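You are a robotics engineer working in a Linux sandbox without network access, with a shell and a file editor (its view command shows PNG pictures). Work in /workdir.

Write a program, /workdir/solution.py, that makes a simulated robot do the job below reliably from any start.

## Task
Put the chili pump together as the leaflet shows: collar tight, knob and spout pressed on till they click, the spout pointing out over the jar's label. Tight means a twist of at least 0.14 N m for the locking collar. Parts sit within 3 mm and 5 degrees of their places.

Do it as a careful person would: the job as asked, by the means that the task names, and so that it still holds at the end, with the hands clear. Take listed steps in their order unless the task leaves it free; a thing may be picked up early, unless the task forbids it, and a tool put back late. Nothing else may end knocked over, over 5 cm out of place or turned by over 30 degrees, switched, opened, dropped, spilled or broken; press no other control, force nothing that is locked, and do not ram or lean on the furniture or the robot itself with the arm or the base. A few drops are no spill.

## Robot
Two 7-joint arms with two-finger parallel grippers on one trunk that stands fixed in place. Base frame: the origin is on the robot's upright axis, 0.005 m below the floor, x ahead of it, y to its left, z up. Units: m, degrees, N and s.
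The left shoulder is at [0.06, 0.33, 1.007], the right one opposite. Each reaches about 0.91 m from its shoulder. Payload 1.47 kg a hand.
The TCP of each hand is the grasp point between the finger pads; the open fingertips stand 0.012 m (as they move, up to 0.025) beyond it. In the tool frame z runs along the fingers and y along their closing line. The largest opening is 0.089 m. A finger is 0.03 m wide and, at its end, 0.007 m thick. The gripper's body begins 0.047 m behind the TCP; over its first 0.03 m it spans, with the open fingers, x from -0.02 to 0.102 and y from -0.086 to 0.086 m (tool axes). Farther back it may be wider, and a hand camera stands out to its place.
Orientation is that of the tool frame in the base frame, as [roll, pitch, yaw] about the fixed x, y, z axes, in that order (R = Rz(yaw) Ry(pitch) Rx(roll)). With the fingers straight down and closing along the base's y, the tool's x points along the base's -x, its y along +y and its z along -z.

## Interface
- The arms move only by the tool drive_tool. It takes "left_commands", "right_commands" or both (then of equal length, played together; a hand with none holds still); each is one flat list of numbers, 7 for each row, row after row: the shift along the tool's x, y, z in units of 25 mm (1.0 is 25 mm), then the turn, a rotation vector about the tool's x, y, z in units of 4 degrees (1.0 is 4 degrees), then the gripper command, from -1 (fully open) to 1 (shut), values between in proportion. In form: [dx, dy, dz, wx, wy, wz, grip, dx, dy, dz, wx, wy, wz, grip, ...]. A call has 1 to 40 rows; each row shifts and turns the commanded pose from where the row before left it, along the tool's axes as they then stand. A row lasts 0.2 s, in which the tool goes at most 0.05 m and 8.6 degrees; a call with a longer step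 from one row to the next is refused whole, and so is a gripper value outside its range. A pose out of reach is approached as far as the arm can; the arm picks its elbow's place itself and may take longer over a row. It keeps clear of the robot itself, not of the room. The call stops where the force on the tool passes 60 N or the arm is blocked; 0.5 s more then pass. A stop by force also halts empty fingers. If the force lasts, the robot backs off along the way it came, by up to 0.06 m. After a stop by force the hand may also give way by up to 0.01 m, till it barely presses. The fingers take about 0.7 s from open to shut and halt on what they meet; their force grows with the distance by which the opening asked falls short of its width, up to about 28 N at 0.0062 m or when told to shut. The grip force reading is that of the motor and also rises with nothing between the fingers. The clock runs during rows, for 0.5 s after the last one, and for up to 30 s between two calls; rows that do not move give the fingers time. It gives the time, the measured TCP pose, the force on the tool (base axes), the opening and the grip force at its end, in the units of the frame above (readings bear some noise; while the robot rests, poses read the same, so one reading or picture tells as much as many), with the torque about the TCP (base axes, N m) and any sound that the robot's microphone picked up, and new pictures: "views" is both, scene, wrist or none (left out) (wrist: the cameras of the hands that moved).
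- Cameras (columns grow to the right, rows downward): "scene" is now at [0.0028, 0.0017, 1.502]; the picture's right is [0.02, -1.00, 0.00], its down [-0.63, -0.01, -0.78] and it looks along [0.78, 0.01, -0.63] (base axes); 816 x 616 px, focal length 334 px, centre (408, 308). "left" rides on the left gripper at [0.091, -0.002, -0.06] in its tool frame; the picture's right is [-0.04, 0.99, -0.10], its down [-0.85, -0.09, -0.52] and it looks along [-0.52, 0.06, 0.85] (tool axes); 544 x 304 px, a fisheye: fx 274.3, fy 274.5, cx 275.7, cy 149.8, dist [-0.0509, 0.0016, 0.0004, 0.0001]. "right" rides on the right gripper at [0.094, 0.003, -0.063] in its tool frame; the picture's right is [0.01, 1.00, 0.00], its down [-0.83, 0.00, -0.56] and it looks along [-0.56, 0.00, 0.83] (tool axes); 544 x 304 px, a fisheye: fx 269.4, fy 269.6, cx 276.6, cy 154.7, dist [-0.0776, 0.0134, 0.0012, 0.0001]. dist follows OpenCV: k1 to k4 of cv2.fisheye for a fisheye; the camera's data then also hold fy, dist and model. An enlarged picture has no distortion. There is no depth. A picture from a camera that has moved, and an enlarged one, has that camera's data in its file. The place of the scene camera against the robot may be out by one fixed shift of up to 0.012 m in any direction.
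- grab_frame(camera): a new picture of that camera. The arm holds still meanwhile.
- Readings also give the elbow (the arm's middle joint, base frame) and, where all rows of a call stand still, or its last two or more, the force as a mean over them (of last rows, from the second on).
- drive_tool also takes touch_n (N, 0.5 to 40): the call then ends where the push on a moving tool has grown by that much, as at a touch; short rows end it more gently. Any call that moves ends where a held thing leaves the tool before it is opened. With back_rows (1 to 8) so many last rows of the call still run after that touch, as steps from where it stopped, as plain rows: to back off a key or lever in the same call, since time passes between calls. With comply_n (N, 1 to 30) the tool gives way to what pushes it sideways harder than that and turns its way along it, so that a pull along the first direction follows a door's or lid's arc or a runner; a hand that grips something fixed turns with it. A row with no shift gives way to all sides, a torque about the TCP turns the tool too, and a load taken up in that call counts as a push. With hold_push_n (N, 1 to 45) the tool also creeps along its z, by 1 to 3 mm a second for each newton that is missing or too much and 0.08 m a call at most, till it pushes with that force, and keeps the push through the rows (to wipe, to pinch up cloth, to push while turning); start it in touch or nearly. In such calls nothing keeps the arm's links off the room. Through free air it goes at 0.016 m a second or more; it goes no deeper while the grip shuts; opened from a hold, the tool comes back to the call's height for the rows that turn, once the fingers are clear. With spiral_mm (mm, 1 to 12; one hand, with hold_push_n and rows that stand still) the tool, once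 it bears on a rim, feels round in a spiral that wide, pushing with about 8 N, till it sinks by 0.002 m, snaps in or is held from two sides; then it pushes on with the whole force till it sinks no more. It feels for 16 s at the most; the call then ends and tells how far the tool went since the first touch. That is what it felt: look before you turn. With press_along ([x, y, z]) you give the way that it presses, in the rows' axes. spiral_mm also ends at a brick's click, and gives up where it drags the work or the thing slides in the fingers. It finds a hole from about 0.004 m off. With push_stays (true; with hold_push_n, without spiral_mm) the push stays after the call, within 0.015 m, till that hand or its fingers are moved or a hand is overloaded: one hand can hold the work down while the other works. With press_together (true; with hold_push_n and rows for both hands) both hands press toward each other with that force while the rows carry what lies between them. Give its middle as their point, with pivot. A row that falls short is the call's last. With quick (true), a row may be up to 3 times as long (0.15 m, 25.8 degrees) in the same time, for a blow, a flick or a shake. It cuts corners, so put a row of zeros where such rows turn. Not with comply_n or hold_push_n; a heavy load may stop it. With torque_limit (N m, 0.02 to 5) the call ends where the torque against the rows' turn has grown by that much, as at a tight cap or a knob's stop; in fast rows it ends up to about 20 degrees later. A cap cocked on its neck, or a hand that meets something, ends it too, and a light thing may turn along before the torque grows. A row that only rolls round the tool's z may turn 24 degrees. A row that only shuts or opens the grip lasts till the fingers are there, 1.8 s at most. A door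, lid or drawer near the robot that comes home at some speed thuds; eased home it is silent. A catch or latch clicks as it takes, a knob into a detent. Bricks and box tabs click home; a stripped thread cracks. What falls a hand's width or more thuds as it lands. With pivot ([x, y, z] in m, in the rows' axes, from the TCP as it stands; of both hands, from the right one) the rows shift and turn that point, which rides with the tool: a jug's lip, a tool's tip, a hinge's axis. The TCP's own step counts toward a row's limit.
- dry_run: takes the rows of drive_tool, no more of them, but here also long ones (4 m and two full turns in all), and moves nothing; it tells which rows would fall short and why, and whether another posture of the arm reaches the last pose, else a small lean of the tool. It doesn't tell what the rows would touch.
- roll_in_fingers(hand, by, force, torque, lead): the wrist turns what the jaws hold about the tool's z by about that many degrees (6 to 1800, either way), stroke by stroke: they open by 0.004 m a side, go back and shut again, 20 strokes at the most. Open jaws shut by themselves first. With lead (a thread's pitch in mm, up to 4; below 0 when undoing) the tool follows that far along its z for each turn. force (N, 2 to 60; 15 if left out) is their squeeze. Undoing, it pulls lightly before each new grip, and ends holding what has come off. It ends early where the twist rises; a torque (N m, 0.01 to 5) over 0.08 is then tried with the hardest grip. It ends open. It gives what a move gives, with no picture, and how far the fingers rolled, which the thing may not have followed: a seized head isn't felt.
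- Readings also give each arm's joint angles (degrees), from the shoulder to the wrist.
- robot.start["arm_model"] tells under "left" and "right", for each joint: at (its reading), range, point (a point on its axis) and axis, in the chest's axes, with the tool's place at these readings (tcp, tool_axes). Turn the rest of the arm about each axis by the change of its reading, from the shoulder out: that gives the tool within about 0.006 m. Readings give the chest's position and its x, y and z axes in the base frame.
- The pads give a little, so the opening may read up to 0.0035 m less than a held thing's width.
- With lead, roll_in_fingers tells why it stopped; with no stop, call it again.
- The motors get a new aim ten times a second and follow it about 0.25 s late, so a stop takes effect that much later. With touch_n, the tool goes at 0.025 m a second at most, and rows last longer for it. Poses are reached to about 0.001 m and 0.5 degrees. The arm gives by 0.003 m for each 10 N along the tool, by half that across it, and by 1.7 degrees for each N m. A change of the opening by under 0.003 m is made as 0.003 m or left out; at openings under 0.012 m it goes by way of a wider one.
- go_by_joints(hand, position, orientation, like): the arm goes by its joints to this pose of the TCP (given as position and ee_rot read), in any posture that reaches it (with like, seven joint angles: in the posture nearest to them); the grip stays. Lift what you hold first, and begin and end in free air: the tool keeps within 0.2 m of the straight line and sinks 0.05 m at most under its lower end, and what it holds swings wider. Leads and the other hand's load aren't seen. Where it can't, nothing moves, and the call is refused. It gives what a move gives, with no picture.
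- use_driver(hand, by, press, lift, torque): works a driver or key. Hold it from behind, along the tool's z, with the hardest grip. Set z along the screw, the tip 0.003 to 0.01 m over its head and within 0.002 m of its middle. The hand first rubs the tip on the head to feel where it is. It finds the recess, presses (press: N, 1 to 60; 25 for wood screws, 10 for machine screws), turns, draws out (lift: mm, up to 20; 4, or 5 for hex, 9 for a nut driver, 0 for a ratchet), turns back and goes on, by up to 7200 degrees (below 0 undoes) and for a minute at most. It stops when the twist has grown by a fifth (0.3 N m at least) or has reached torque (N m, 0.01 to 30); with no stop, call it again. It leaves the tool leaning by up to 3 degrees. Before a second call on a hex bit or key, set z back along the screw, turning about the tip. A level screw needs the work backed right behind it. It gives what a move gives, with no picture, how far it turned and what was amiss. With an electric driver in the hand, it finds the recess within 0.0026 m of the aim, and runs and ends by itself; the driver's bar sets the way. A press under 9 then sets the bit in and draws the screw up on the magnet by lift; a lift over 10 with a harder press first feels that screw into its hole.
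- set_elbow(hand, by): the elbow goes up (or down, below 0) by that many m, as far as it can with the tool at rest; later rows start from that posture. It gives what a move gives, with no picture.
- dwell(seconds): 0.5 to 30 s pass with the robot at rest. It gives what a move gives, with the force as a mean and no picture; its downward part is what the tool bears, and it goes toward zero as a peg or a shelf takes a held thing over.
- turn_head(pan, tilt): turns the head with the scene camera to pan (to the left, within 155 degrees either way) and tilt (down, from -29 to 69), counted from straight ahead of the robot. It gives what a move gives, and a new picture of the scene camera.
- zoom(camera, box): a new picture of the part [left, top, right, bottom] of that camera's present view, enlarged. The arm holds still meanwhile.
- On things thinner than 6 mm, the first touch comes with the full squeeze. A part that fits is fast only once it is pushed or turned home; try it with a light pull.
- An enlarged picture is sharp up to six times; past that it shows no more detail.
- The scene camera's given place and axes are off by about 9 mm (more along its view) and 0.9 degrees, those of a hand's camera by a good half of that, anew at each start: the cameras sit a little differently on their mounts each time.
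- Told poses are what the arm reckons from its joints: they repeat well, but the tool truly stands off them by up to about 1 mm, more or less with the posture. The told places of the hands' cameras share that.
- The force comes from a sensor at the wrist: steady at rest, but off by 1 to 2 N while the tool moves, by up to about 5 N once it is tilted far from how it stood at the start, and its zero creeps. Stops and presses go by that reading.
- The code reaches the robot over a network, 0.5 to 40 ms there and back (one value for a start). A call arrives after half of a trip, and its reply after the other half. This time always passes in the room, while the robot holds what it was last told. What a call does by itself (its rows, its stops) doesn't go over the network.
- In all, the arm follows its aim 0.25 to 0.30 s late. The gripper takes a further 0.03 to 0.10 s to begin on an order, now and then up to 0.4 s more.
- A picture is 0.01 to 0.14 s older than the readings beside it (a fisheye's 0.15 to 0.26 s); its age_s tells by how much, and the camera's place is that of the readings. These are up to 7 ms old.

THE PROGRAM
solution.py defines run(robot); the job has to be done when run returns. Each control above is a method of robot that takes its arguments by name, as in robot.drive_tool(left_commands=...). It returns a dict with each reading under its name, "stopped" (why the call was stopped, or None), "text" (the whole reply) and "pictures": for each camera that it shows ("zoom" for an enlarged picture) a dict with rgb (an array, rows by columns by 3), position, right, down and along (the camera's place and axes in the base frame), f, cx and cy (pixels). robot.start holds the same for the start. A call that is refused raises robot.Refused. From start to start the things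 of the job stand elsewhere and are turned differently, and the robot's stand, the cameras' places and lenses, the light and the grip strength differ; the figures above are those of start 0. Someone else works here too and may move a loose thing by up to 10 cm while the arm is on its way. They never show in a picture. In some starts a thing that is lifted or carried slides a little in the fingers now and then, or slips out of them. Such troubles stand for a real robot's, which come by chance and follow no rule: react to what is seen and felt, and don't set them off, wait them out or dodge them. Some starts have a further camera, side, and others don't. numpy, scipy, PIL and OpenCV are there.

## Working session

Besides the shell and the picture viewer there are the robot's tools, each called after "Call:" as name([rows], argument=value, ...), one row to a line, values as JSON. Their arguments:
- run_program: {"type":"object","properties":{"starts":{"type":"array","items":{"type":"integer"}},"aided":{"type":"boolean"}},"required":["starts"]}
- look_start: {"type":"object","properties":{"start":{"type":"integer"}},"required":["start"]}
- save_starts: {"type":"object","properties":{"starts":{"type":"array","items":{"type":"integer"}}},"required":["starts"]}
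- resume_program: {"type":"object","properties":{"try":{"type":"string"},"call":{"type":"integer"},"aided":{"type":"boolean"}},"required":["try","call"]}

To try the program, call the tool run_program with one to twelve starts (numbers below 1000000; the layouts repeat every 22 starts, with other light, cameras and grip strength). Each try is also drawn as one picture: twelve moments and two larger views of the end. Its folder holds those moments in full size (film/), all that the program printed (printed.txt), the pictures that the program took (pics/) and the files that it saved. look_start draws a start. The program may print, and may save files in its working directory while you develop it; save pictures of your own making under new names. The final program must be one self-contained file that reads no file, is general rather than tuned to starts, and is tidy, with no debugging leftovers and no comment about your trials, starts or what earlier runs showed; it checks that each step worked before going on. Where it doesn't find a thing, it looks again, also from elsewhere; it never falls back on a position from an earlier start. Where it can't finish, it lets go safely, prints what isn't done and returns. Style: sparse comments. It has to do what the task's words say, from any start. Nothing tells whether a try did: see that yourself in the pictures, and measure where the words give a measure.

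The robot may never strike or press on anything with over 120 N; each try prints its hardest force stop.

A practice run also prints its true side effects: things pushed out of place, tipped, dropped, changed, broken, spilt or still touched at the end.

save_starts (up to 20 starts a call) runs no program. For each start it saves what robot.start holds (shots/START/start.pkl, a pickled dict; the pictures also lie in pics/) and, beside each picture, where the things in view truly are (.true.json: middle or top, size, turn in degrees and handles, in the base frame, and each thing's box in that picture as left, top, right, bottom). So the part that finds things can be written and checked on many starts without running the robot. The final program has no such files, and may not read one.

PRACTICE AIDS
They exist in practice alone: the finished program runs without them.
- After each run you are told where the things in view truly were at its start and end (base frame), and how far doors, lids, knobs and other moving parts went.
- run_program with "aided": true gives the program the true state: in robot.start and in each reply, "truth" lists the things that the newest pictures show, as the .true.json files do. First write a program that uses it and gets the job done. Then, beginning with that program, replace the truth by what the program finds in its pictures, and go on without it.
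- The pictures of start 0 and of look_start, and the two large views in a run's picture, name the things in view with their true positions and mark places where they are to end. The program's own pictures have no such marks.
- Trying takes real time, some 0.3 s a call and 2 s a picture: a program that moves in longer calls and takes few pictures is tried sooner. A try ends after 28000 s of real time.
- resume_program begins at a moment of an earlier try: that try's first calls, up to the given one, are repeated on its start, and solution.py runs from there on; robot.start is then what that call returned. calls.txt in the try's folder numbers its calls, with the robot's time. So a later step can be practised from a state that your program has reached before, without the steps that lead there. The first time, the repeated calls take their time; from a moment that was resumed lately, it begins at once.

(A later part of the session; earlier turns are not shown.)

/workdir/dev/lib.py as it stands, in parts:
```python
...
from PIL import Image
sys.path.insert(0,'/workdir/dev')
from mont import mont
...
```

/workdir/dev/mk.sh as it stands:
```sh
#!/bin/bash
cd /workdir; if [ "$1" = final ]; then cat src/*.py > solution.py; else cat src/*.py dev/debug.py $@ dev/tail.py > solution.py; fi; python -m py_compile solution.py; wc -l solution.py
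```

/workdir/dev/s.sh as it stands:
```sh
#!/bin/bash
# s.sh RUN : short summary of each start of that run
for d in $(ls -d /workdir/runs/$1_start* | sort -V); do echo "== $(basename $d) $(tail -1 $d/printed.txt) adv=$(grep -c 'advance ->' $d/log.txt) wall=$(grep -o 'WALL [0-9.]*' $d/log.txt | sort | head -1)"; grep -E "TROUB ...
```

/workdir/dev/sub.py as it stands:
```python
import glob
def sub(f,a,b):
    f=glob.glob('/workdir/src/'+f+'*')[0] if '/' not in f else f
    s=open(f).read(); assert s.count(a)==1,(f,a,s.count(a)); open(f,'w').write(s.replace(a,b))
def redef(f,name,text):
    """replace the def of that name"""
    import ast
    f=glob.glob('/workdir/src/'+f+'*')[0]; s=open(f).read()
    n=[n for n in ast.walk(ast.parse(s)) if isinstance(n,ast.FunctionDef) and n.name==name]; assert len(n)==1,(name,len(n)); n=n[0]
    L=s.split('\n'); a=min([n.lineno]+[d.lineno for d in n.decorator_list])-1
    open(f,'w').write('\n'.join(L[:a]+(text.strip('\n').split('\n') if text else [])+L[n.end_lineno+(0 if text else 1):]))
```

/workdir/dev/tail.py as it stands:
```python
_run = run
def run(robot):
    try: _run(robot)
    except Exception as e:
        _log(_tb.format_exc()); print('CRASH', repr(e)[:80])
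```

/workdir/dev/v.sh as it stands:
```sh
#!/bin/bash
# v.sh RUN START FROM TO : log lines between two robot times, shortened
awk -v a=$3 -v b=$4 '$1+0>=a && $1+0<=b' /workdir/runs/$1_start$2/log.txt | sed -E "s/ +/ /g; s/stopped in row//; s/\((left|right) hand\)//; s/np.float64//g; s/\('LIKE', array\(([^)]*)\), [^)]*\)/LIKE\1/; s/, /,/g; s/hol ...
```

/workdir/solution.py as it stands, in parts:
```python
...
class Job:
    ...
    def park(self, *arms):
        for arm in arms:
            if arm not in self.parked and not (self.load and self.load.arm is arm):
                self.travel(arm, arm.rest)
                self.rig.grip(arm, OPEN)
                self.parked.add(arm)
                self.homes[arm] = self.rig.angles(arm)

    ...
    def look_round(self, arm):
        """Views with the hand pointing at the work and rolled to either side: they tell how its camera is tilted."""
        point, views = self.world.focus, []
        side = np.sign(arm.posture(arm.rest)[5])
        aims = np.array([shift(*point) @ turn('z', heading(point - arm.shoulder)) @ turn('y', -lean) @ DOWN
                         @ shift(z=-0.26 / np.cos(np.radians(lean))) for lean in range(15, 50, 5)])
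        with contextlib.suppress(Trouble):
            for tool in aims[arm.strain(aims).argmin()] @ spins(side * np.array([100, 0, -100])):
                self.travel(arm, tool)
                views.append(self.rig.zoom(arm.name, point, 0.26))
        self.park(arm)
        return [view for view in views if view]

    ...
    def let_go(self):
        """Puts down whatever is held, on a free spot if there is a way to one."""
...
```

Call:
run_program(starts=[152,153,154,155,156,157,158,159,160,161,162,163])

```text
start 152: the program ran to its end; ended at 711 s after 523 calls; force stops 0; side effects: none; picture: runs/054_start152/film.png
truly, at the start (base frame, m): pump jar middle [0.638, 0.058, 0.804], turned 57.0 degrees; pump body middle [0.715, -0.119, 0.833], turned 81.0 degrees; pump plunger middle [0.727, -0.225, 0.802], turned 16.0 degrees; locking collar middle [0.615, -0.201, 0.761], turned -39.0 degrees; plunger knob middle [0.582, -0.281, 0.763], turned 29.0 degrees; pump spout middle [0.76, -0.347, 0.755], turned -91.0 degrees; pump parts board middle [0.688, -0.195, 0.759], turned -102.0 degrees
truly, at the end (base frame, m): pump jar middle [0.646, 0.054, 0.804], turned 56.0 degrees; pump body middle [0.646, 0.054, 0.84], turned 56.0 degrees; pump plunger middle [0.625, 0.068, 0.921], turned 42.0 degrees; locking collar middle [0.625, 0.068, 0.916], turned 48.0 degrees; plunger knob middle [0.625, 0.068, 0.97], turned 11.0 degrees; pump spout middle [0.699, 0.018, 0.907], turned 55.0 degrees
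The pump is put together.

start 153: the program ran to its end; ended at 715 s after 544 calls; force stops 0; side effects: none; picture: runs/054_start153/film.png
truly, at the start (base frame, m): pump jar middle [0.64, 0.215, 0.804], turned 158.0 degrees; pump body middle [0.632, 0.038, 0.832], turned -133.0 degrees; pump plunger middle [0.67, -0.069, 0.801], turned -78.0 degrees; locking collar middle [0.57, -0.038, 0.761], turned 44.0 degrees; plunger knob middle [0.692, -0.13, 0.763], turned 62.0 degrees; pump spout middle [0.613, -0.249, 0.75], turned 117.0 degrees; pump parts board middle [0.627, -0.045, 0.758], turned -95.0 degrees
truly, at the end (base frame, m): pump jar middle [0.651, 0.21, 0.804], turned 159.0 degrees; pump body middle [0.651, 0.21, 0.839], turned 159.0 degrees; pump plunger middle [0.642, 0.186, 0.92], turned -28.0 degrees; locking collar middle [0.642, 0.186, 0.916], turned 89.0 degrees; plunger knob middle [0.642, 0.186, 0.97], turned 49.0 degrees; pump spout middle [0.674, 0.27, 0.907], turned 160.0 degrees
The pump is put together.

start 154: the program ran to its end; ended at 692 s after 511 calls; force stops 0; side effects: none; picture: runs/054_start154/film.png
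truly, at the start (base frame, m): pump jar middle [0.643, 0.178, 0.808], turned 117.0 degrees; pump body middle [0.649, -0.017, 0.836], turned -94.0 degrees; pump plunger middle [0.686, -0.109, 0.805], turned -11.0 degrees; locking collar middle [0.55, -0.161, 0.765], turned 146.0 degrees; plunger knob middle [0.6, -0.224, 0.757], turned 2.0 degrees; pump spout middle [0.699, -0.228, 0.758], turned -83.0 degrees; pump parts board middle [0.643, -0.084, 0.762], turned -96.0 degrees
truly, at the end (base frame, m): pump jar middle [0.65, 0.178, 0.808], turned 115.0 degrees; pump body middle [0.649, 0.178, 0.843], turned 115.0 degrees; pump plunger middle [0.626, 0.167, 0.924], turned -5.0 degrees; locking collar middle [0.627, 0.167, 0.92], turned 126.0 degrees; plunger knob middle [0.626, 0.167, 0.974], turned -36.0 degrees; pump spout middle [0.708, 0.206, 0.911], turned 115.0 degrees
The pump is put together.

start 155: the program ran to its end; ended at 637 s after 503 calls; force stops 0; side effects: none; picture: runs/054_start155/film.png
truly, at the start (base frame, m): pump jar middle [0.674, 0.215, 0.797], turned 154.0 degrees; pump body middle [0.695, -0.015, 0.825], turned 93.0 degrees; pump plunger middle [0.691, -0.097, 0.794], turned 169.0 degrees; locking collar middle [0.569, -0.004, 0.754], turned 104.0 degrees; plunger knob middle [0.584, -0.14, 0.756], turned -34.0 degrees; pump spout middle [0.713, -0.253, 0.743], turned 159.0 degrees
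truly, at the end (base frame, m): pump jar middle [0.674, 0.215, 0.797], turned 154.0 degrees; pump body middle [0.674, 0.215, 0.832], turned 154.0 degrees; pump plunger middle [0.663, 0.193, 0.913], turned -172.0 degrees; locking collar middle [0.663, 0.193, 0.909], turned 168.0 degrees; plunger knob middle [0.663, 0.193, 0.963], turned 1.0 degrees; pump spout middle [0.702, 0.274, 0.9], turned 154.0 degrees
The pump is put together.

start 156: the program ran to its end; ended at 829 s after 632 calls; force stops 0; side effects: none; picture: runs/054_start156/film.png
truly, at the start (base frame, m): pump jar middle [0.688, 0.164, 0.808], turned -40.0 degrees; pump body middle [0.66, 0.007, 0.837], turned 94.0 degrees; pump plunger middle [0.718, -0.089, 0.806], turned 130.0 degrees; locking collar middle [0.628, -0.095, 0.765], turned 15.0 degrees; plunger knob middle [0.553, -0.007, 0.757], turned 130.0 degrees; pump spout middle [0.705, -0.184, 0.764], turned -92.0 degrees
truly, at the end (base frame, m): pump jar middle [0.692, 0.169, 0.808], turned -41.0 degrees; pump body middle [0.691, 0.169, 0.844], turned -41.0 degrees; pump plunger middle [0.708, 0.188, 0.925], turned 149.0 degrees; locking collar middle [0.708, 0.188, 0.92], turned 21.0 degrees; plunger knob middle [0.708, 0.188, 0.974], turned 118.0 degrees; pump spout middle [0.648, 0.12, 0.911], turned -42.0 degrees
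The pump is put together.

start 157: the program ran to its end; ended at 794 s after 600 calls; force stops 1, the hardest at 60 N; side effects: none; picture: runs/054_start157/film.png
truly, at the start (base frame, m): pump jar middle [0.618, 0.017, 0.803], turned 100.0 degrees; pump body middle [0.59, -0.163, 0.831], turned 68.0 degrees; pump plunger middle [0.618, -0.277, 0.8], turned -96.0 degrees; locking collar middle [0.512, -0.245, 0.76], turned -152.0 degrees; plunger knob middle [0.482, -0.298, 0.762], turned -166.0 degrees; pump spout middle [0.594, -0.413, 0.753], turned -117.0 degrees; pump parts board middle [0.581, -0.245, 0.758], turned -108.0 degrees
truly, at the end (base frame, m): pump jar middle [0.618, 0.018, 0.803], turned 100.0 degrees; pump body middle [0.618, 0.018, 0.838], turned 100.0 degrees; pump plunger middle [0.593, 0.013, 0.919], turned -60.0 degrees; locking collar middle [0.593, 0.013, 0.915], turned -141.0 degrees; plunger knob middle [0.593, 0.013, 0.969], turned -156.0 degrees; pump spout middle [0.682, 0.029, 0.906], turned 100.0 degrees
The pump is put together.

start 158: the program ran to its end; ended at 744 s after 536 calls; force stops 0; side effects: none; picture: runs/054_start158/film.png
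truly, at the start (base frame, m): pump jar middle [0.715, 0.149, 0.805], turned 136.0 degrees; pump body middle [0.695, -0.054, 0.834], turned -155.0 degrees; pump plunger middle [0.744, -0.171, 0.803], turned -25.0 degrees; locking collar middle [0.687, -0.178, 0.762], turned 142.0 degrees; plunger knob middle [0.612, -0.253, 0.764], turned 85.0 degrees; pump spout middle [0.706, -0.301, 0.756], turned -147.0 degrees; pump parts board middle [0.7, -0.147, 0.76], turned -94.0 degrees
truly, at the end (base frame, m): pump jar middle [0.718, 0.147, 0.805], turned 137.0 degrees; pump body middle [0.717, 0.146, 0.841], turned 137.0 degrees; pump plunger middle [0.7, 0.128, 0.922], turned 41.0 degrees; locking collar middle [0.7, 0.128, 0.917], turned 133.0 degrees; plunger knob middle [0.7, 0.128, 0.971], turned 57.0 degrees; pump spout middle [0.762, 0.194, 0.908], turned 137.0 degrees
The pump is put together.

start 159: the program ran to its end; ended at 1177 s after 885 calls; force stops 0; side effects: none; picture: runs/054_start159/film.png
truly, at the start (base frame, m): pump jar middle [0.644, 0.246, 0.806], turned -9.0 degrees; pump body middle [0.689, 0.036, 0.835], turned -127.0 degrees; pump plunger middle [0.694, -0.081, 0.804], turned -55.0 degrees; locking collar middle [0.554, -0.021, 0.758], turned -113.0 degrees; plunger knob middle [0.595, -0.177, 0.765], turned -73.0 degrees; pump spout middle [0.722, -0.18, 0.759], turned 32.0 degrees
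truly, at the end (base frame, m): pump jar middle [0.651, 0.244, 0.806], turned -12.0 degrees; pump body middle [0.651, 0.245, 0.842], turned -12.0 degrees; pump plunger middle [0.657, 0.269, 0.923], turned 25.0 degrees; locking collar middle [0.656, 0.269, 0.919], turned -90.0 degrees; plunger knob middle [0.657, 0.269, 0.973], turned 30.0 degrees; pump spout middle [0.636, 0.181, 0.91], turned -13.0 degrees
The pump is put together.

start 160: the program ran to its end; ended at 694 s after 545 calls; force stops 0; side effects: none; picture: runs/054_start160/film.png
truly, at the start (base frame, m): pump jar middle [0.659, 0.199, 0.801], turned -153.0 degrees; pump body middle [0.646, -0.005, 0.829], turned 105.0 degrees; pump plunger middle [0.695, -0.071, 0.798], turned 125.0 degrees; locking collar middle [0.73, -0.124, 0.758], turned 29.0 degrees; plunger knob middle [0.523, -0.188, 0.75], turned 76.0 degrees; pump spout middle [0.649, -0.154, 0.757], turned -33.0 degrees; pump parts board middle [0.65, -0.05, 0.756], turned -91.0 degrees
truly, at the end (base frame, m): pump jar middle [0.667, 0.199, 0.801], turned -155.0 degrees; pump body middle [0.667, 0.199, 0.836], turned -156.0 degrees; pump plunger middle [0.678, 0.176, 0.917], turned 142.0 degrees; locking collar middle [0.678, 0.176, 0.913], turned -6.0 degrees; plunger knob middle [0.678, 0.176, 0.967], turned 119.0 degrees; pump spout middle [0.641, 0.258, 0.904], turned -157.0 degrees
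The pump is put together.

start 161: the program ran to its end; ended at 697 s after 548 calls; force stops 0; side effects: none; picture: runs/054_start161/film.png
truly, at the start (base frame, m): pump jar middle [0.638, 0.122, 0.805], turned -135.0 degrees; pump body middle [0.616, -0.068, 0.833], turned 103.0 degrees; pump plunger middle [0.684, -0.142, 0.802], turned 7.0 degrees; locking collar middle [0.738, -0.136, 0.759], turned -7.0 degrees; plunger knob middle [0.601, -0.193, 0.764], turned -100.0 degrees; pump spout middle [0.728, -0.227, 0.758], turned -4.0 degrees
truly, at the end (base frame, m): pump jar middle [0.639, 0.12, 0.805], turned -136.0 degrees; pump body middle [0.64, 0.12, 0.84], turned -136.0 degrees; pump plunger middle [0.658, 0.102, 0.921], turned 51.0 degrees; locking collar middle [0.657, 0.102, 0.917], turned -20.0 degrees; plunger knob middle [0.658, 0.102, 0.971], turned -70.0 degrees; pump spout middle [0.595, 0.167, 0.908], turned -136.0 degrees
The pump is put together.

start 162: the program ran to its end; ended at 589 s after 485 calls; force stops 0; side effects: none; picture: runs/054_start162/film.png
truly, at the start (base frame, m): pump jar middle [0.527, 0.41, 0.807], turned -163.0 degrees; pump body middle [0.571, 0.248, 0.836], turned -74.0 degrees; pump plunger middle [0.646, 0.158, 0.805], turned -151.0 degrees; locking collar middle [0.722, 0.125, 0.759], turned 45.0 degrees; plunger knob middle [0.626, 0.104, 0.766], turned -1.0 degrees; pump spout middle [0.694, 0.027, 0.753], turned 99.0 degrees; pump parts board middle [0.597, 0.166, 0.762], turned -76.0 degrees
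truly, at the end (base frame, m): pump jar middle [0.529, 0.41, 0.807], turned -163.0 degrees; pump body middle [0.528, 0.409, 0.843], turned -163.0 degrees; pump plunger middle [0.535, 0.386, 0.924], turned -135.0 degrees; locking collar middle [0.536, 0.386, 0.919], turned 52.0 degrees; plunger knob middle [0.535, 0.386, 0.973], turned -30.0 degrees; pump spout middle [0.51, 0.472, 0.91], turned -163.0 degrees
The pump is put together.

start 163: the program ran to its end; ended at 861 s after 646 calls; force stops 0; side effects: none; picture: runs/054_start163/film.png
truly, at the start (base frame, m): pump jar middle [0.727, 0.158, 0.797], turned -60.0 degrees; pump body middle [0.702, -0.05, 0.826], turned 84.0 degrees; pump plunger middle [0.746, -0.142, 0.795], turned 91.0 degrees; locking collar middle [0.657, -0.154, 0.754], turned -63.0 degrees; plunger knob middle [0.58, -0.232, 0.746], turned -54.0 degrees; pump spout middle [0.693, -0.306, 0.743], turned -153.0 degrees
truly, at the end (base frame, m): pump jar middle [0.732, 0.158, 0.797], turned -62.0 degrees; pump body middle [0.731, 0.158, 0.833], turned -62.0 degrees; pump plunger middle [0.753, 0.169, 0.914], turned 131.0 degrees; locking collar middle [0.753, 0.169, 0.909], turned -28.0 degrees; plunger knob middle [0.753, 0.169, 0.963], turned -54.0 degrees; pump spout middle [0.674, 0.128, 0.9], turned -63.0 degrees
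The pump is put together.
```

```bash
cd /workdir; dev/s.sh 054; grep -n "by force" runs/054_start157/log.txt | cut -c1-60; grep -n -E "60 N|force on the tool pass" runs/054_start157/log.txt | sed -E 's/ +/ /g' | cut -c1-300
```

```text
== 054_start152 The pump is put together. adv=13 wall=WALL 0.087
== 054_start153 The pump is put together. adv=12 wall=
 199.8 TROUBLE in look_at_load the plunger is not in the fingers
== 054_start154 The pump is put together. adv=13 wall=
== 054_start155 The pump is put together. adv=13 wall=WALL 0.075
== 054_start156 The pump is put together. adv=16 wall=WALL 0.046
 533.0 TROUBLE in advance the fingers met something on their way
== 054_start157 The pump is put together. adv=13 wall=WALL 0.043
 272.7 TROUBLE in advance the grip is not as wide as the part
 711.4 TROUBLE in travel the spout is not in the fingers
== 054_start158 The pump is put together. adv=13 wall=
== 054_start159 The pump is put together. adv=14 wall=WALL 0.060
 229.9 l heard: thud stopped in row 16 (left hand): the held thing left the tool
 229.9 TROUBLE in travel the plunger is not in the fingers
 293.9 TROUBLE in travel the plunger is not in the fingers
 531.3 r heard: thud stopped in row 22 (right hand): the held thing left the tool
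 585.5 TROUBLE in look_at_load the plunger is not in the fingers
 641.8 TROUBLE in advance the fingers met something on their way
 664.5 TROUBLE in advance the fingers met something on their way
1076.2 TROUBLE in travel the spout is not in the fingers
== 054_start160 The pump is put together. adv=13 wall=
== 054_start161 The pump is put together. adv=13 wall=WALL 0.098
 612.2 TROUBLE in look_at_load the spout is not in the fingers
== 054_start162 The pump is put together. adv=12 wall=
== 054_start163 The pump is put together. adv=16 wall=WALL 0.043
361: 599.1 . l 12 {'hold_push_n': 39} [0.6018, 0.0072, 1.0068] [-179.9, -8.6, -30.1] F [-0.2, 0.8, 2.2] M [-0.03, -0.03, 0.0] w 0.0 heard: snap stopped in row 9 (left hand): the force on the tool passed its limit at 60 N (the readings are from after the stop)
```

View /workdir/runs/054_start159/film.png

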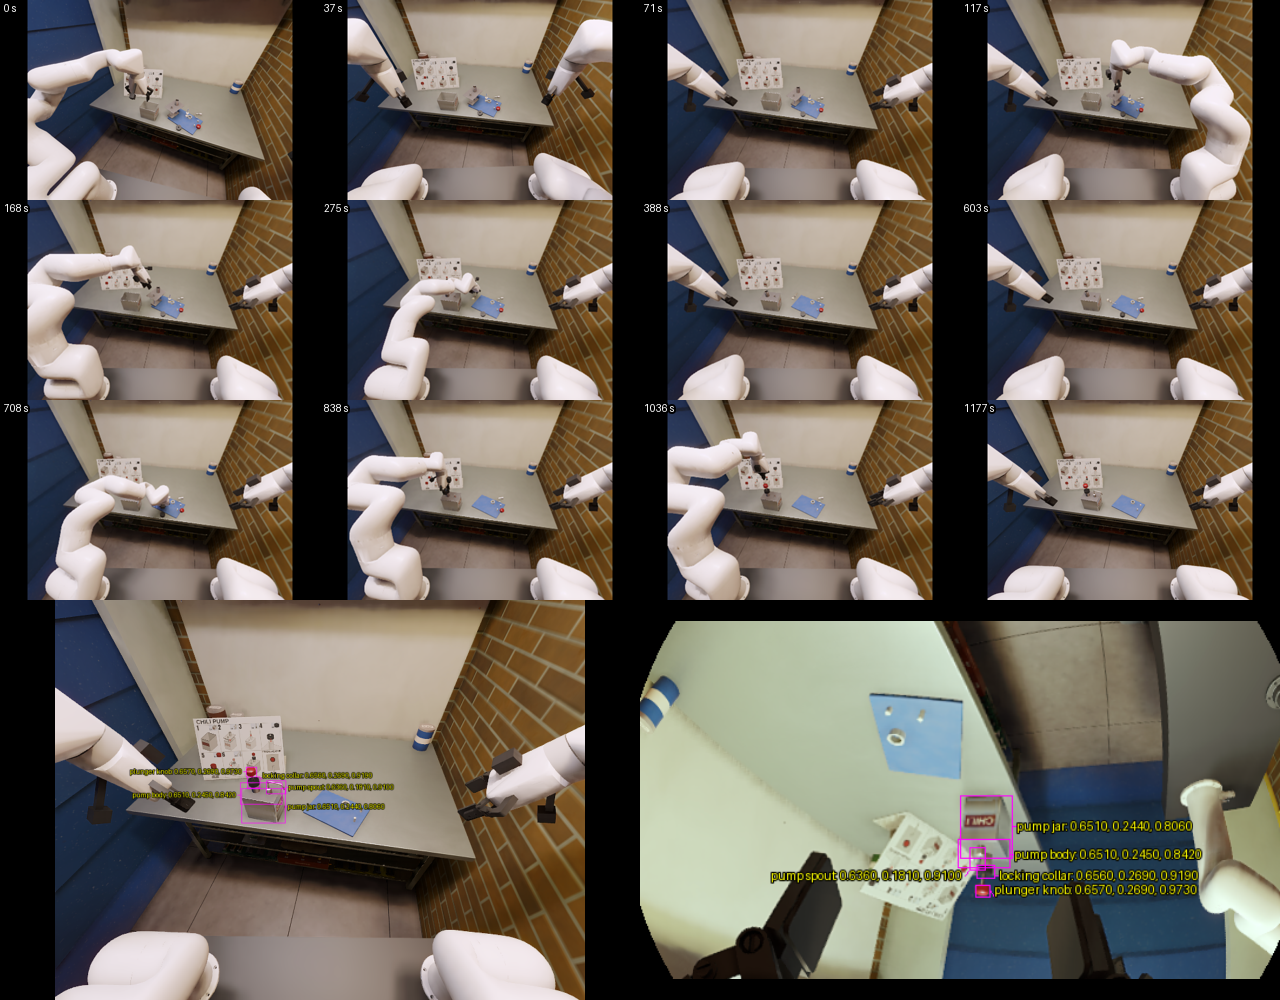

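```bash
cd /workdir && dev/v.sh 054 159 205 700 175 | grep -E "pick ->|place ->|look_at_load ->|TROUBLE|check -> plunger 0\.[5-9]|thud|left the tool|TOUCH|advance ->| w 0\.00" | head -80
```

```text
 206.0 . l 6 {touch_n: 3.5} [0.6503,0.2741,0.9076] [179.5,-13.7,36.4] F [0.5,-0.8,-2.2] M [-0.08,-0.07,0.05] w 0.0308  3 : TOUCH
 209.1 advance -> (body,False,array([ 0.0005,0.0009,0.126 ,-0.0126])) 11.3s
 209.1 advance -> (body,True,array([ 0.0007,0.0013,0.5039,-0.3478])) 0.5s
 209.1 check -> plunger 0.82 [ 0.6943 -0.0802 0.7528] lean 0.0@14 x@0.0 tint 1.00 d021 0.1s
 209.1 pick -> (left,(0.27),[ 0.6911 -0.0783 0.8509] lean 160.0@-30 x@-30.0,[0.6456 0.2735 0.9696] lean 160.0@-9 x@-8.5) 0.4s
 218.1 check -> plunger 0.85 [ 0.6956 -0.0801 0.7524] lean 0.0@46 x@0.0 tint 1.00 d022 0.1s
 224.0 . l 2 [0.6922,-0.0782,0.8507] [179.8,-20.0,-29.7] F [0.1,-0.1,0.0] M [0.02,0.01,0.0] w 0.008
 225.8 . l 6 [0.6921,-0.078,0.8859] [179.8,-20.0,-29.7] F [0.1,-0.2,-0.5] M [0.03,0.01,0.0] w 0.008
 225.8 look_at_load -> 0.83 [ 0.695 -0.0798 0.7875] lean 0.1@-162 x@0.9 d023 0.1s
 225.8 place -> ([0.6461 0.2737 0.9699] lean 160.1@-9 x@-8.4,np.True_) 0.0s
 229.9 . l 33 [0.6715,0.0848,0.9907] [-179.9,-19.5,-20.2] F [0.5,0.0,-0.2] M [0.0,0.05,-0.02] w 0.0 heard: thud  16 : the held thing left the tool
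 229.9 TROUBLE in travel the plunger is not in the fingers
 242.1 check -> plunger 0.64 [0.732 0.0712 0.7548] lean 90.9@-22 x@156.4 tint 1.00 d028 0.8s
 242.1 pick -> (left,(12.13),[0.8073 0.0401 0.7734] lean 150.9@-22 x@-22.5,[ 0.6813 -0.0301 0.787 ] lean 150.0@-90 x@-90.0) 3.6s
 272.9 check -> plunger 0.68 [0.7322 0.0724 0.7532] lean 90.3@-23 x@154.1 tint 1.00 d030 0.7s
 279.6 . l 2 [0.8068,0.0404,0.7731] [-180.0,-29.9,-22.9] F [0.5,-0.5,0.2] M [0.05,0.08,0.01] w 0.008
 281.4 . l 6 [0.8067,0.0405,0.808] [180.0,-30.0,-22.9] F [0.1,-0.4,-0.7] M [0.04,-0.03,0.01] w 0.008
 281.4 look_at_load -> 0.61 [0.7315 0.0723 0.789 ] lean 90.7@-23 x@84.2 d031 0.1s
 281.4 place -> ([ 0.6667 -0.044 0.786 ] lean 149.3@-90 x@-90.3,np.False_) 3.5s
 286.1 . l 0 LIKE[ 15.,62.,11.,61.,-14.,28.,5.] [0.8063,0.0402,0.8075] [180.0,-30.0,-22.9] F [0.3,-0.6,-0.2] M [0.07,0.02,0.03] w 0.008
 287.2 . l 0 LIKE[21.,61.,1.,62.,1.,27.,-3.] [0.807,0.0407,0.8083] [-179.9,-30.1,-22.9] F [0.3,-0.3,-0.5] M [0.03,0.01,0.0] w 0.008
 288.4 . l 0 LIKE[ 27.,61.,-9.,61.,15.,28.,-10.] [0.8066,0.0412,0.8078] [179.9,-30.0,-22.8] F [0.3,-0.5,-0.1] M [0.06,0.02,0.02] w 0.0 stopped : the held thing left the tool
 293.9 TROUBLE in travel the plunger is not in the fingers
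 312.1 check -> plunger 0.59 [0.7341 0.076 0.7545] lean 91.1@-26 x@176.6 tint 1.00 d036 0.7s
 312.1 check -> plunger 0.59 [0.7336 0.0764 0.7547] lean 90.7@-26 x@-166.7 tint 1.00 d037 0.8s
 312.1 check -> plunger 0.60 [0.7342 0.076 0.7545] lean 91.1@-26 x@153.5 tint 1.00 d038 0.8s
 312.1 check -> plunger 0.62 [0.7341 0.0759 0.7544] lean 91.2@-25 x@155.4 tint 1.00 d039 0.7s
 359.4 check -> plunger 0.53 [0.7332 0.0774 0.7537] lean 90.1@-26 x@137.9 tint 1.00 d040 0.7s
 374.8 check -> plunger 0.55 [0.7348 0.0763 0.7538] lean 90.8@-26 x@150.4 tint 1.00 d041 0.8s
 389.4 check -> plunger 0.59 [0.7327 0.0764 0.7553] lean 90.7@-26 x@155.5 tint 1.00 d042 0.8s
 424.6 check -> plunger 0.51 [0.7334 0.0773 0.7533] lean 89.9@-26 x@-49.2 tint 1.00 d044 0.7s
 439.9 check -> plunger 0.67 [0.7361 0.0768 0.7527] lean 90.2@-26 x@158.3 tint 1.00 d045 0.7s
 439.9 pick -> (left,(13.56),[0.8091 0.0412 0.7723] lean 150.2@-26 x@-26.0,[ 0.667 -0.0437 0.7855] lean 150.0@-90 x@-90.0) 3.8s
 453.6 check -> plunger 0.65 [0.7338 0.0778 0.7512] lean 89.1@-26 x@-27.2 tint 1.00 d047 0.8s
 460.1 . l 2 [0.8067,0.0425,0.7731] [-179.9,-30.5,-26.3] F [0.4,-0.4,0.2] M [0.04,0.02,0.01] w 0.008
 461.9 . l 6 [0.8067,0.0422,0.8082] [-179.9,-30.7,-26.3] F [0.1,-0.5,-0.7] M [0.04,-0.03,0.03] w 0.008
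 461.9 look_at_load -> 0.58 [0.7338 0.0777 0.7888] lean 90.7@-26 x@76.6 d048 0.1s
 461.9 place -> ([ 0.6808 -0.0291 0.7846] lean 148.6@-91 x@-90.6,np.False_) 3.6s
 466.8 . l 0 LIKE[17.,61.,6.,63.,-2.,26.,-6.] [0.8066,0.0422,0.808] [-179.9,-30.7,-26.3] F [0.4,-0.6,-0.8] M [0.04,-0.01,0.01] w 0.008
 467.8 . l 0 LIKE[ 23.,61.,-4.,63.,12.,27.,-14.] [0.8067,0.0423,0.808] [-179.8,-30.7,-26.4] F [0.0,-0.3,-0.6] M [0.03,-0.04,0.01] w 0.008
 473.2 . l 24 [0.6812,-0.029,0.8194] [179.6,-31.4,-90.5] F [-0.7,0.2,-0.5] M [-0.05,-0.1,0.05] w 0.008
 473.2 look_at_load -> 0.64 [0.6828 0.0515 0.7983] lean 89.0@-91 x@-15.7 d049 0.1s
 476.9 . l 18 {touch_n: 4} [0.6809,-0.0297,0.7824] [-179.7,-31.2,-90.8] F [-0.7,-0.5,-0.2] M [0.06,-0.1,0.05] w 0.008  15 : TOUCH
 478.2 . l 6 {touch_n: 4} [0.6811,-0.0296,0.7816] [-179.7,-31.2,-90.8] F [-0.9,-0.2,-0.4] M [0.01,-0.13,0.07] w 0.008  4 : TOUCH
 481.3 advance -> (plunger,False,array([ 0.2279,-0.1168,89.195 ,0. ])) 98.5s
 481.3 check -> plunger 0.78 [0.6829 0.0509 0.7631] lean 89.8@-91 x@-3.7 tint 1.00 d051 0.1s
 481.3 pick -> (right,(2.56),[ 0.6816 -0.0442 0.783 ] lean 160.2@89 x@89.2,[0.6453 0.2518 0.9675] lean 110.0@81 x@-98.7) 0.2s
 517.3 check -> plunger 0.62 [0.6813 0.0515 0.7648] lean 91.7@-89 x@22.2 tint 1.00 d053 0.8s
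 524.3 . r 2 [0.6832,-0.0443,0.7819] [180.0,-21.6,90.7] F [0.1,1.2,0.0] M [-0.21,0.0,0.0] w 0.008
 526.1 . r 6 [0.6833,-0.0443,0.817] [180.0,-21.6,90.7] F [0.2,1.0,-0.5] M [-0.17,0.01,-0.01] w 0.008
 526.1 look_at_load -> 0.62 [0.682 0.0511 0.7999] lean 90.7@-89 x@7.9 d054 0.1s
 526.1 place -> ([0.6457 0.253 0.9676] lean 110.9@81 x@-99.4,np.True_) 0.0s
 531.3 . r 40 [0.6735,0.0229,0.8962] [-158.5,-24.9,43.6] F [0.1,1.9,0.2] M [-0.25,0.02,-0.01] w 0.0 heard: thud  22 : the held thing left the tool
 531.3 TROUBLE in travel the plunger is not in the fingers
 545.5 check -> plunger 0.76 [0.7198 0.1243 0.7529] lean 88.1@-123 x@-113.4 tint 1.00 d059 0.1s
 545.5 pick -> (left,(9.17),[0.6742 0.055 0.7774] lean 171.9@57 x@-123.3,[ 0.6692 -0.0089 0.8414] lean 109.0@45 x@45.0) 4.9s
 545.5 pick -> (left,(9.17),[0.6742 0.055 0.7774] lean 171.9@57 x@-123.3,[ 0.6692 -0.0089 0.8414] lean 109.0@45 x@45.0) 9.0s
 578.1 check -> plunger 0.87 [0.7191 0.1244 0.7527] lean 87.8@-123 x@-114.8 tint 1.00 d061 0.1s
 584.1 . l 2 [0.6737,0.0546,0.7791] [-179.9,7.6,-123.3] F [0.0,1.0,1.8] M [-0.06,0.08,-0.01] w 0.008
 585.5 . l 6 [0.6736,0.0545,0.8132] [-179.8,7.6,-123.3] F [-0.2,0.4,-0.4] M [-0.05,-0.03,-0.02] w 0.0  6 : the held thing left the tool
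 585.5 TROUBLE in look_at_load the plunger is not in the fingers
 605.5 check -> plunger 0.76 [0.7206 0.1223 0.7529] lean 88.1@-124 x@-115.3 tint 1.00 d066 0.1s
 605.5 pick -> (left,(7.05),[0.6725 0.05 0.7781] lean 161.9@56 x@56.4,[0.6452 0.249 0.9597] lean 110.0@81 x@-98.6) 5.4s
 605.5 pick -> (left,(7.05),[0.6725 0.05 0.7781] lean 161.9@56 x@56.4,[0.6452 0.249 0.9597] lean 110.0@81 x@-98.6) 9.6s
 633.3 check -> plunger 0.71 [0.7201 0.1225 0.7528] lean 88.1@-124 x@-115.1 tint 1.00 d068 0.9s
 641.8 TROUBLE in advance the fingers met something on their way
 641.8 check -> plunger 0.79 [0.7206 0.1236 0.7517] lean 88.0@-124 x@-115.4 tint 1.00 d070 0.1s
 641.8 pick -> (left,(7.91),[0.672 0.0517 0.777 ] lean 162.0@56 x@56.0,[0.6448 0.2489 0.9598] lean 110.0@81 x@-98.6) 6.1s
 641.8 pick -> (left,(7.91),[0.672 0.0517 0.777 ] lean 162.0@56 x@56.0,[0.6448 0.2489 0.9598] lean 110.0@81 x@-98.6) 11.0s
 655.5 check -> plunger 0.76 [0.7203 0.1236 0.7519] lean 87.9@-124 x@-115.8 tint 1.00 d072 0.1s
 660.4 . l 13 {touch_n: 5} [0.6712,0.0513,0.7809] [180.0,-17.9,55.8] F [0.0,0.4,0.5] M [-0.01,0.05,-0.01] w 0.0204  13 : TOUCH
 661.8 . l 3 {touch_n: 5} [0.6719,0.0509,0.7811] [180.0,-17.9,55.8] F [0.0,0.5,0.3] M [0.0,0.04,-0.01] w 0.0204  3 : TOUCH
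 664.5 TROUBLE in advance the fingers met something on their way
 664.5 check -> plunger 0.78 [0.7205 0.1235 0.7518] lean 87.6@-124 x@-117.1 tint 1.00 d074 0.1s
 664.5 pick -> (left,(12.22),[0.6746 0.0543 0.7761] lean 177.6@-124 x@56.5,[ 0.6351 -0.0141 0.7856] lean 180.0@-90 x@0.0) 5.0s
 673.0 check -> plunger 0.77 [0.7212 0.1244 0.752 ] lean 87.6@-124 x@-117.0 tint 1.00 d076 0.1s
 679.0 . l 2 [0.6753,0.055,0.7776] [179.9,2.4,56.7] F [0.2,1.4,2.2] M [-0.01,0.01,-0.01] w 0.0076
 680.8 . l 6 [0.6746,0.0547,0.8113] [179.9,2.5,56.7] F [0.0,0.3,-0.9] M [-0.06,0.02,-0.01] w 0.0076
 680.8 look_at_load -> 0.54 [0.7209 0.124 0.7852] lean 87.2@-124 x@-112.2 d077 0.1s
 680.8 place -> ([ 0.6346 -0.0154 0.7871] lean 179.7@0 x@0.4,np.False_) 4.9s
```

```bash
cd /workdir && cp -r src /tmp/src_054 && cat > /tmp/e.py <<'E'
import sys; sys.path.insert(0,'/workdir/dev')
from sub import *
sub('j_',"""    with contextlib.suppress(Trouble):
        job.park(*job.rig.arms)
""","""    with contextlib.suppress(Trouble):
        job.let_go()
        job.park(*job.rig.arms)
""")
E
python /tmp/e.py && dev/mk.sh final && tail -14 solution.py && md5sum solution.py
```

```text
2252 solution.py
        self.inspect()


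def run(robot):
    job = Job(robot)
    try:
        job.assemble()
    except Trouble as trouble:
        print(f'Stopped: {trouble}.')
    with contextlib.suppress(Trouble):
        job.let_go()
        job.park(*job.rig.arms)
    missing = [name for name in ORDER if name not in job.world.fitted]
    print('Not done: ' + ', '.join(missing) + '.' if missing else 'The pump is put together.')
a00dd3aa7d7d10dc60889164c184bf43  solution.py
```

Call:
run_program(starts=[164,165,166,167,168,169,170,171,172,173,174,175])

```text
start 164: the program ran to its end; ended at 717 s after 548 calls; force stops 0; side effects: none; picture: runs/055_start164/film.png
truly, at the start (base frame, m): pump jar middle [0.692, 0.164, 0.807], turned 66.0 degrees; pump body middle [0.714, -0.018, 0.835], turned -27.0 degrees; pump plunger middle [0.717, -0.138, 0.804], turned -107.0 degrees; locking collar middle [0.58, -0.029, 0.764], turned -4.0 degrees; plunger knob middle [0.616, -0.165, 0.766], turned -54.0 degrees; pump spout middle [0.709, -0.257, 0.759], turned -49.0 degrees; pump parts board middle [0.671, -0.12, 0.761], turned -87.0 degrees
truly, at the end (base frame, m): pump jar middle [0.696, 0.162, 0.807], turned 65.0 degrees; pump body middle [0.697, 0.162, 0.842], turned 65.0 degrees; pump plunger middle [0.674, 0.173, 0.923], turned -117.0 degrees; locking collar middle [0.674, 0.173, 0.919], turned -10.0 degrees; plunger knob middle [0.674, 0.173, 0.973], turned -33.0 degrees; pump spout middle [0.756, 0.135, 0.91], turned 65.0 degrees
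The pump is put together.

start 165: the program ran to its end; ended at 695 s after 528 calls; force stops 0; side effects: none; picture: runs/055_start165/film.png
truly, at the start (base frame, m): pump jar middle [0.625, 0.007, 0.797], turned -54.0 degrees; pump body middle [0.573, -0.175, 0.825], turned 75.0 degrees; pump plunger middle [0.602, -0.278, 0.794], turned 100.0 degrees; locking collar middle [0.476, -0.275, 0.754], turned -22.0 degrees; plunger knob middle [0.473, -0.342, 0.756], turned 34.0 degrees; pump spout middle [0.664, -0.389, 0.743], turned 14.0 degrees; pump parts board middle [0.561, -0.249, 0.752], turned -101.0 degrees
truly, at the end (base frame, m): pump jar middle [0.634, 0.002, 0.797], turned -59.0 degrees; pump body middle [0.634, 0.002, 0.832], turned -59.0 degrees; pump plunger middle [0.655, 0.014, 0.913], turned 145.0 degrees; locking collar middle [0.655, 0.014, 0.909], turned -36.0 degrees; plunger knob middle [0.655, 0.014, 0.963], turned 6.0 degrees; pump spout middle [0.578, -0.032, 0.9], turned -59.0 degrees
The pump is put together.

start 166: the program ran to its end; ended at 650 s after 495 calls; force stops 0; side effects: none; picture: runs/055_start166/film.png
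truly, at the start (base frame, m): pump jar middle [0.653, 0.182, 0.808], turned -117.0 degrees; pump body middle [0.616, -0.025, 0.837], turned 81.0 degrees; pump plunger middle [0.671, -0.123, 0.806], turned 18.0 degrees; locking collar middle [0.59, -0.161, 0.765], turned -81.0 degrees; plunger knob middle [0.74, -0.09, 0.757], turned -1.0 degrees; pump spout middle [0.745, -0.234, 0.754], turned -4.0 degrees
truly, at the end (base frame, m): pump jar middle [0.652, 0.18, 0.808], turned -118.0 degrees; pump body middle [0.652, 0.18, 0.844], turned -118.0 degrees; pump plunger middle [0.674, 0.168, 0.925], turned 35.0 degrees; locking collar middle [0.674, 0.168, 0.92], turned -44.0 degrees; plunger knob middle [0.674, 0.168, 0.974], turned -15.0 degrees; pump spout middle [0.595, 0.21, 0.911], turned -118.0 degrees
The pump is put together.

start 167: the program ran to its end; ended at 726 s after 522 calls; force stops 0; side effects: none; picture: runs/055_start167/film.png
truly, at the start (base frame, m): pump jar middle [0.614, 0.053, 0.797], turned 127.0 degrees; pump body middle [0.605, -0.096, 0.825], turned -87.0 degrees; pump plunger middle [0.659, -0.197, 0.794], turned 169.0 degrees; locking collar middle [0.705, -0.225, 0.754], turned -155.0 degrees; plunger knob middle [0.602, -0.188, 0.756], turned -48.0 degrees; pump spout middle [0.579, -0.355, 0.743], turned 172.0 degrees; pump parts board middle [0.613, -0.18, 0.752], turned -86.0 degrees
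truly, at the end (base frame, m): pump jar middle [0.622, 0.047, 0.797], turned 126.0 degrees; pump body middle [0.621, 0.047, 0.832], turned 126.0 degrees; pump plunger middle [0.601, 0.033, 0.913], turned -171.0 degrees; locking collar middle [0.601, 0.033, 0.909], turned -100.0 degrees; plunger knob middle [0.601, 0.033, 0.963], turned -30.0 degrees; pump spout middle [0.673, 0.086, 0.9], turned 127.0 degrees
The pump is put together.

start 168: the program ran to its end; ended at 763 s after 612 calls; force stops 0; side effects: none; picture: runs/055_start168/film.png
truly, at the start (base frame, m): pump jar middle [0.753, 0.192, 0.807], turned 151.0 degrees; pump body middle [0.66, 0.024, 0.836], turned 83.0 degrees; pump plunger middle [0.678, -0.087, 0.805], turned 138.0 degrees; locking collar middle [0.602, -0.075, 0.764], turned -16.0 degrees; plunger knob middle [0.582, -0.13, 0.766], turned 107.0 degrees; pump spout middle [0.658, -0.165, 0.763], turned 124.0 degrees
truly, at the end (base frame, m): pump jar middle [0.771, 0.186, 0.807], turned 153.0 degrees; pump body middle [0.771, 0.186, 0.843], turned 153.0 degrees; pump plunger middle [0.759, 0.164, 0.924], turned 156.0 degrees; locking collar middle [0.76, 0.164, 0.919], turned 44.0 degrees; plunger knob middle [0.759, 0.164, 0.973], turned 110.0 degrees; pump spout middle [0.802, 0.244, 0.91], turned 150.0 degrees
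The pump is put together.

start 169: the program ran to its end; ended at 768 s after 567 calls; force stops 0; side effects: none; picture: runs/055_start169/film.png
truly, at the start (base frame, m): pump jar middle [0.665, 0.035, 0.806], turned 82.0 degrees; pump body middle [0.707, -0.176, 0.835], turned 10.0 degrees; pump plunger middle [0.738, -0.28, 0.804], turned 124.0 degrees; locking collar middle [0.629, -0.287, 0.763], turned -87.0 degrees; plunger knob middle [0.628, -0.355, 0.765], turned 173.0 degrees; pump spout middle [0.773, -0.383, 0.757], turned -64.0 degrees
truly, at the end (base frame, m): pump jar middle [0.67, 0.027, 0.806], turned 81.0 degrees; pump body middle [0.671, 0.026, 0.842], turned 81.0 degrees; pump plunger middle [0.646, 0.03, 0.923], turned 146.0 degrees; locking collar middle [0.646, 0.03, 0.918], turned -1.0 degrees; plunger knob middle [0.646, 0.03, 0.972], turned 148.0 degrees; pump spout middle [0.735, 0.016, 0.909], turned 81.0 degrees
The pump is put together.

start 170: the program ran to its end; ended at 846 s after 599 calls; force stops 0; side effects: none; picture: runs/055_start170/film.png
truly, at the start (base frame, m): pump jar middle [0.658, 0.128, 0.804], turned 70.0 degrees; pump body middle [0.664, -0.09, 0.832], turned 108.0 degrees; pump plunger middle [0.755, -0.165, 0.801], turned 8.0 degrees; locking collar middle [0.64, -0.242, 0.761], turned -79.0 degrees; plunger knob middle [0.729, -0.212, 0.763], turned 64.0 degrees; pump spout middle [0.834, -0.253, 0.755], turned -29.0 degrees; pump parts board middle [0.706, -0.161, 0.759], turned -71.0 degrees
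truly, at the end (base frame, m): pump jar middle [0.661, 0.127, 0.804], turned 70.0 degrees; pump body middle [0.661, 0.127, 0.839], turned 70.0 degrees; pump plunger middle [0.637, 0.136, 0.92], turned 31.0 degrees; locking collar middle [0.637, 0.136, 0.916], turned 8.0 degrees; plunger knob middle [0.637, 0.136, 0.97], turned 72.0 degrees; pump spout middle [0.722, 0.105, 0.907], turned 70.0 degrees
The pump is put together.

start 171: the program ran to its end; ended at 615 s after 486 calls; force stops 0; side effects: none; picture: runs/055_start171/film.png
truly, at the start (base frame, m): pump jar middle [0.659, 0.332, 0.799], turned 90.0 degrees; pump body middle [0.614, 0.148, 0.827], turned 148.0 degrees; pump plunger middle [0.664, 0.082, 0.796], turned -83.0 degrees; locking collar middle [0.529, 0.085, 0.756], turned 118.0 degrees; plunger knob middle [0.731, 0.161, 0.748], turned 10.0 degrees; pump spout middle [0.635, 0.003, 0.754], turned 17.0 degrees; pump parts board middle [0.617, 0.094, 0.753], turned -81.0 degrees; pump leaflet middle [0.807, 0.58, 0.869], turned -74.0 degrees
truly, at the end (base frame, m): pump jar middle [0.666, 0.333, 0.799], turned 89.0 degrees; pump body middle [0.666, 0.333, 0.834], turned 89.0 degrees; pump plunger middle [0.641, 0.333, 0.915], turned -71.0 degrees; locking collar middle [0.641, 0.333, 0.911], turned 149.0 degrees; plunger knob middle [0.641, 0.333, 0.965], turned 10.0 degrees; pump spout middle [0.731, 0.332, 0.902], turned 89.0 degrees
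The pump is put together.

start 172: the program ran to its end; ended at 896 s after 618 calls; force stops 0; side effects: none; picture: runs/055_start172/film.png
truly, at the start (base frame, m): pump jar middle [0.683, 0.197, 0.799], turned 86.0 degrees; pump body middle [0.696, 0.083, 0.815], turned -96.0 degrees; pump plunger middle [0.723, -0.132, 0.796], turned -21.0 degrees; locking collar middle [0.684, -0.205, 0.756], turned 107.0 degrees; plunger knob middle [0.594, -0.154, 0.758], turned 114.0 degrees; pump spout middle [0.8, -0.198, 0.745], turned 150.0 degrees; pump parts board middle [0.68, -0.108, 0.754], turned -95.0 degrees
truly, at the end (base frame, m): pump jar middle [0.684, 0.197, 0.799], turned 86.0 degrees; pump body middle [0.684, 0.197, 0.834], turned 86.0 degrees; pump plunger middle [0.66, 0.199, 0.915], turned -26.0 degrees; locking collar middle [0.659, 0.199, 0.911], turned -180.0 degrees; plunger knob middle [0.66, 0.199, 0.965], turned 154.0 degrees; pump spout middle [0.749, 0.192, 0.902], turned 85.0 degrees
The pump is put together.

start 173: the program ran to its end; ended at 1547 s after 364 calls; force stops 0; side effects: chili body on the floor; picture: runs/055_start173/film.png
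truly, at the start (base frame, m): pump jar middle [0.718, 0.147, 0.808], turned 26.0 degrees; pump body middle [0.625, -0.068, 0.836], turned 177.0 degrees; pump plunger middle [0.639, -0.166, 0.805], turned 109.0 degrees; locking collar middle [0.528, -0.148, 0.765], turned 165.0 degrees; plunger knob middle [0.571, -0.19, 0.767], turned -74.0 degrees; pump spout middle [0.703, -0.207, 0.754], turned 19.0 degrees; pump parts board middle [0.603, -0.132, 0.763], turned -109.0 degrees
truly, at the end (base frame, m): pump jar middle [0.718, 0.147, 0.808], turned 26.0 degrees; pump body middle [0.173, 0.89, 0.07], turned 152.0 degrees; pump plunger middle [0.639, -0.166, 0.805], turned 109.0 degrees; locking collar middle [0.528, -0.148, 0.765], turned 165.0 degrees; plunger knob middle [0.571, -0.19, 0.767], turned -74.0 degrees; pump spout middle [0.703, -0.207, 0.754], turned 19.0 degrees
Stopped: the body was not found.
Not done: body, plunger, collar, knob, spout.

start 174: the program ran to its end; ended at 719 s after 521 calls; force stops 0; side effects: none; picture: runs/055_start174/film.png
truly, at the start (base frame, m): pump jar middle [0.638, 0.058, 0.804], turned 57.0 degrees; pump body middle [0.715, -0.119, 0.833], turned 81.0 degrees; pump plunger middle [0.727, -0.225, 0.802], turned 16.0 degrees; locking collar middle [0.615, -0.201, 0.761], turned -39.0 degrees; plunger knob middle [0.582, -0.281, 0.763], turned 29.0 degrees; pump spout middle [0.756, -0.347, 0.755], turned -91.0 degrees
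truly, at the end (base frame, m): pump jar middle [0.639, 0.058, 0.804], turned 57.0 degrees; pump body middle [0.638, 0.059, 0.84], turned 57.0 degrees; pump plunger middle [0.617, 0.073, 0.921], turned 29.0 degrees; locking collar middle [0.617, 0.073, 0.916], turned -55.0 degrees; plunger knob middle [0.617, 0.073, 0.97], turned -5.0 degrees; pump spout middle [0.692, 0.023, 0.907], turned 56.0 degrees
The pump is put together.

start 175: the program ran to its end; ended at 758 s after 567 calls; force stops 0; side effects: none; picture: runs/055_start175/film.png
truly, at the start (base frame, m): pump jar middle [0.64, 0.215, 0.804], turned 158.0 degrees; pump body middle [0.632, 0.038, 0.832], turned -133.0 degrees; pump plunger middle [0.67, -0.069, 0.801], turned -78.0 degrees; locking collar middle [0.57, -0.038, 0.761], turned 44.0 degrees; plunger knob middle [0.692, -0.13, 0.763], turned 62.0 degrees; pump spout middle [0.615, -0.25, 0.75], turned 116.0 degrees
truly, at the end (base frame, m): pump jar middle [0.638, 0.228, 0.804], turned 130.0 degrees; pump body middle [0.638, 0.228, 0.839], turned 130.0 degrees; pump plunger middle [0.619, 0.212, 0.92], turned -59.0 degrees; locking collar middle [0.619, 0.212, 0.916], turned 121.0 degrees; plunger knob middle [0.619, 0.212, 0.97], turned 41.0 degrees; pump spout middle [0.688, 0.27, 0.907], turned 130.0 degrees
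The pump is put together.
```

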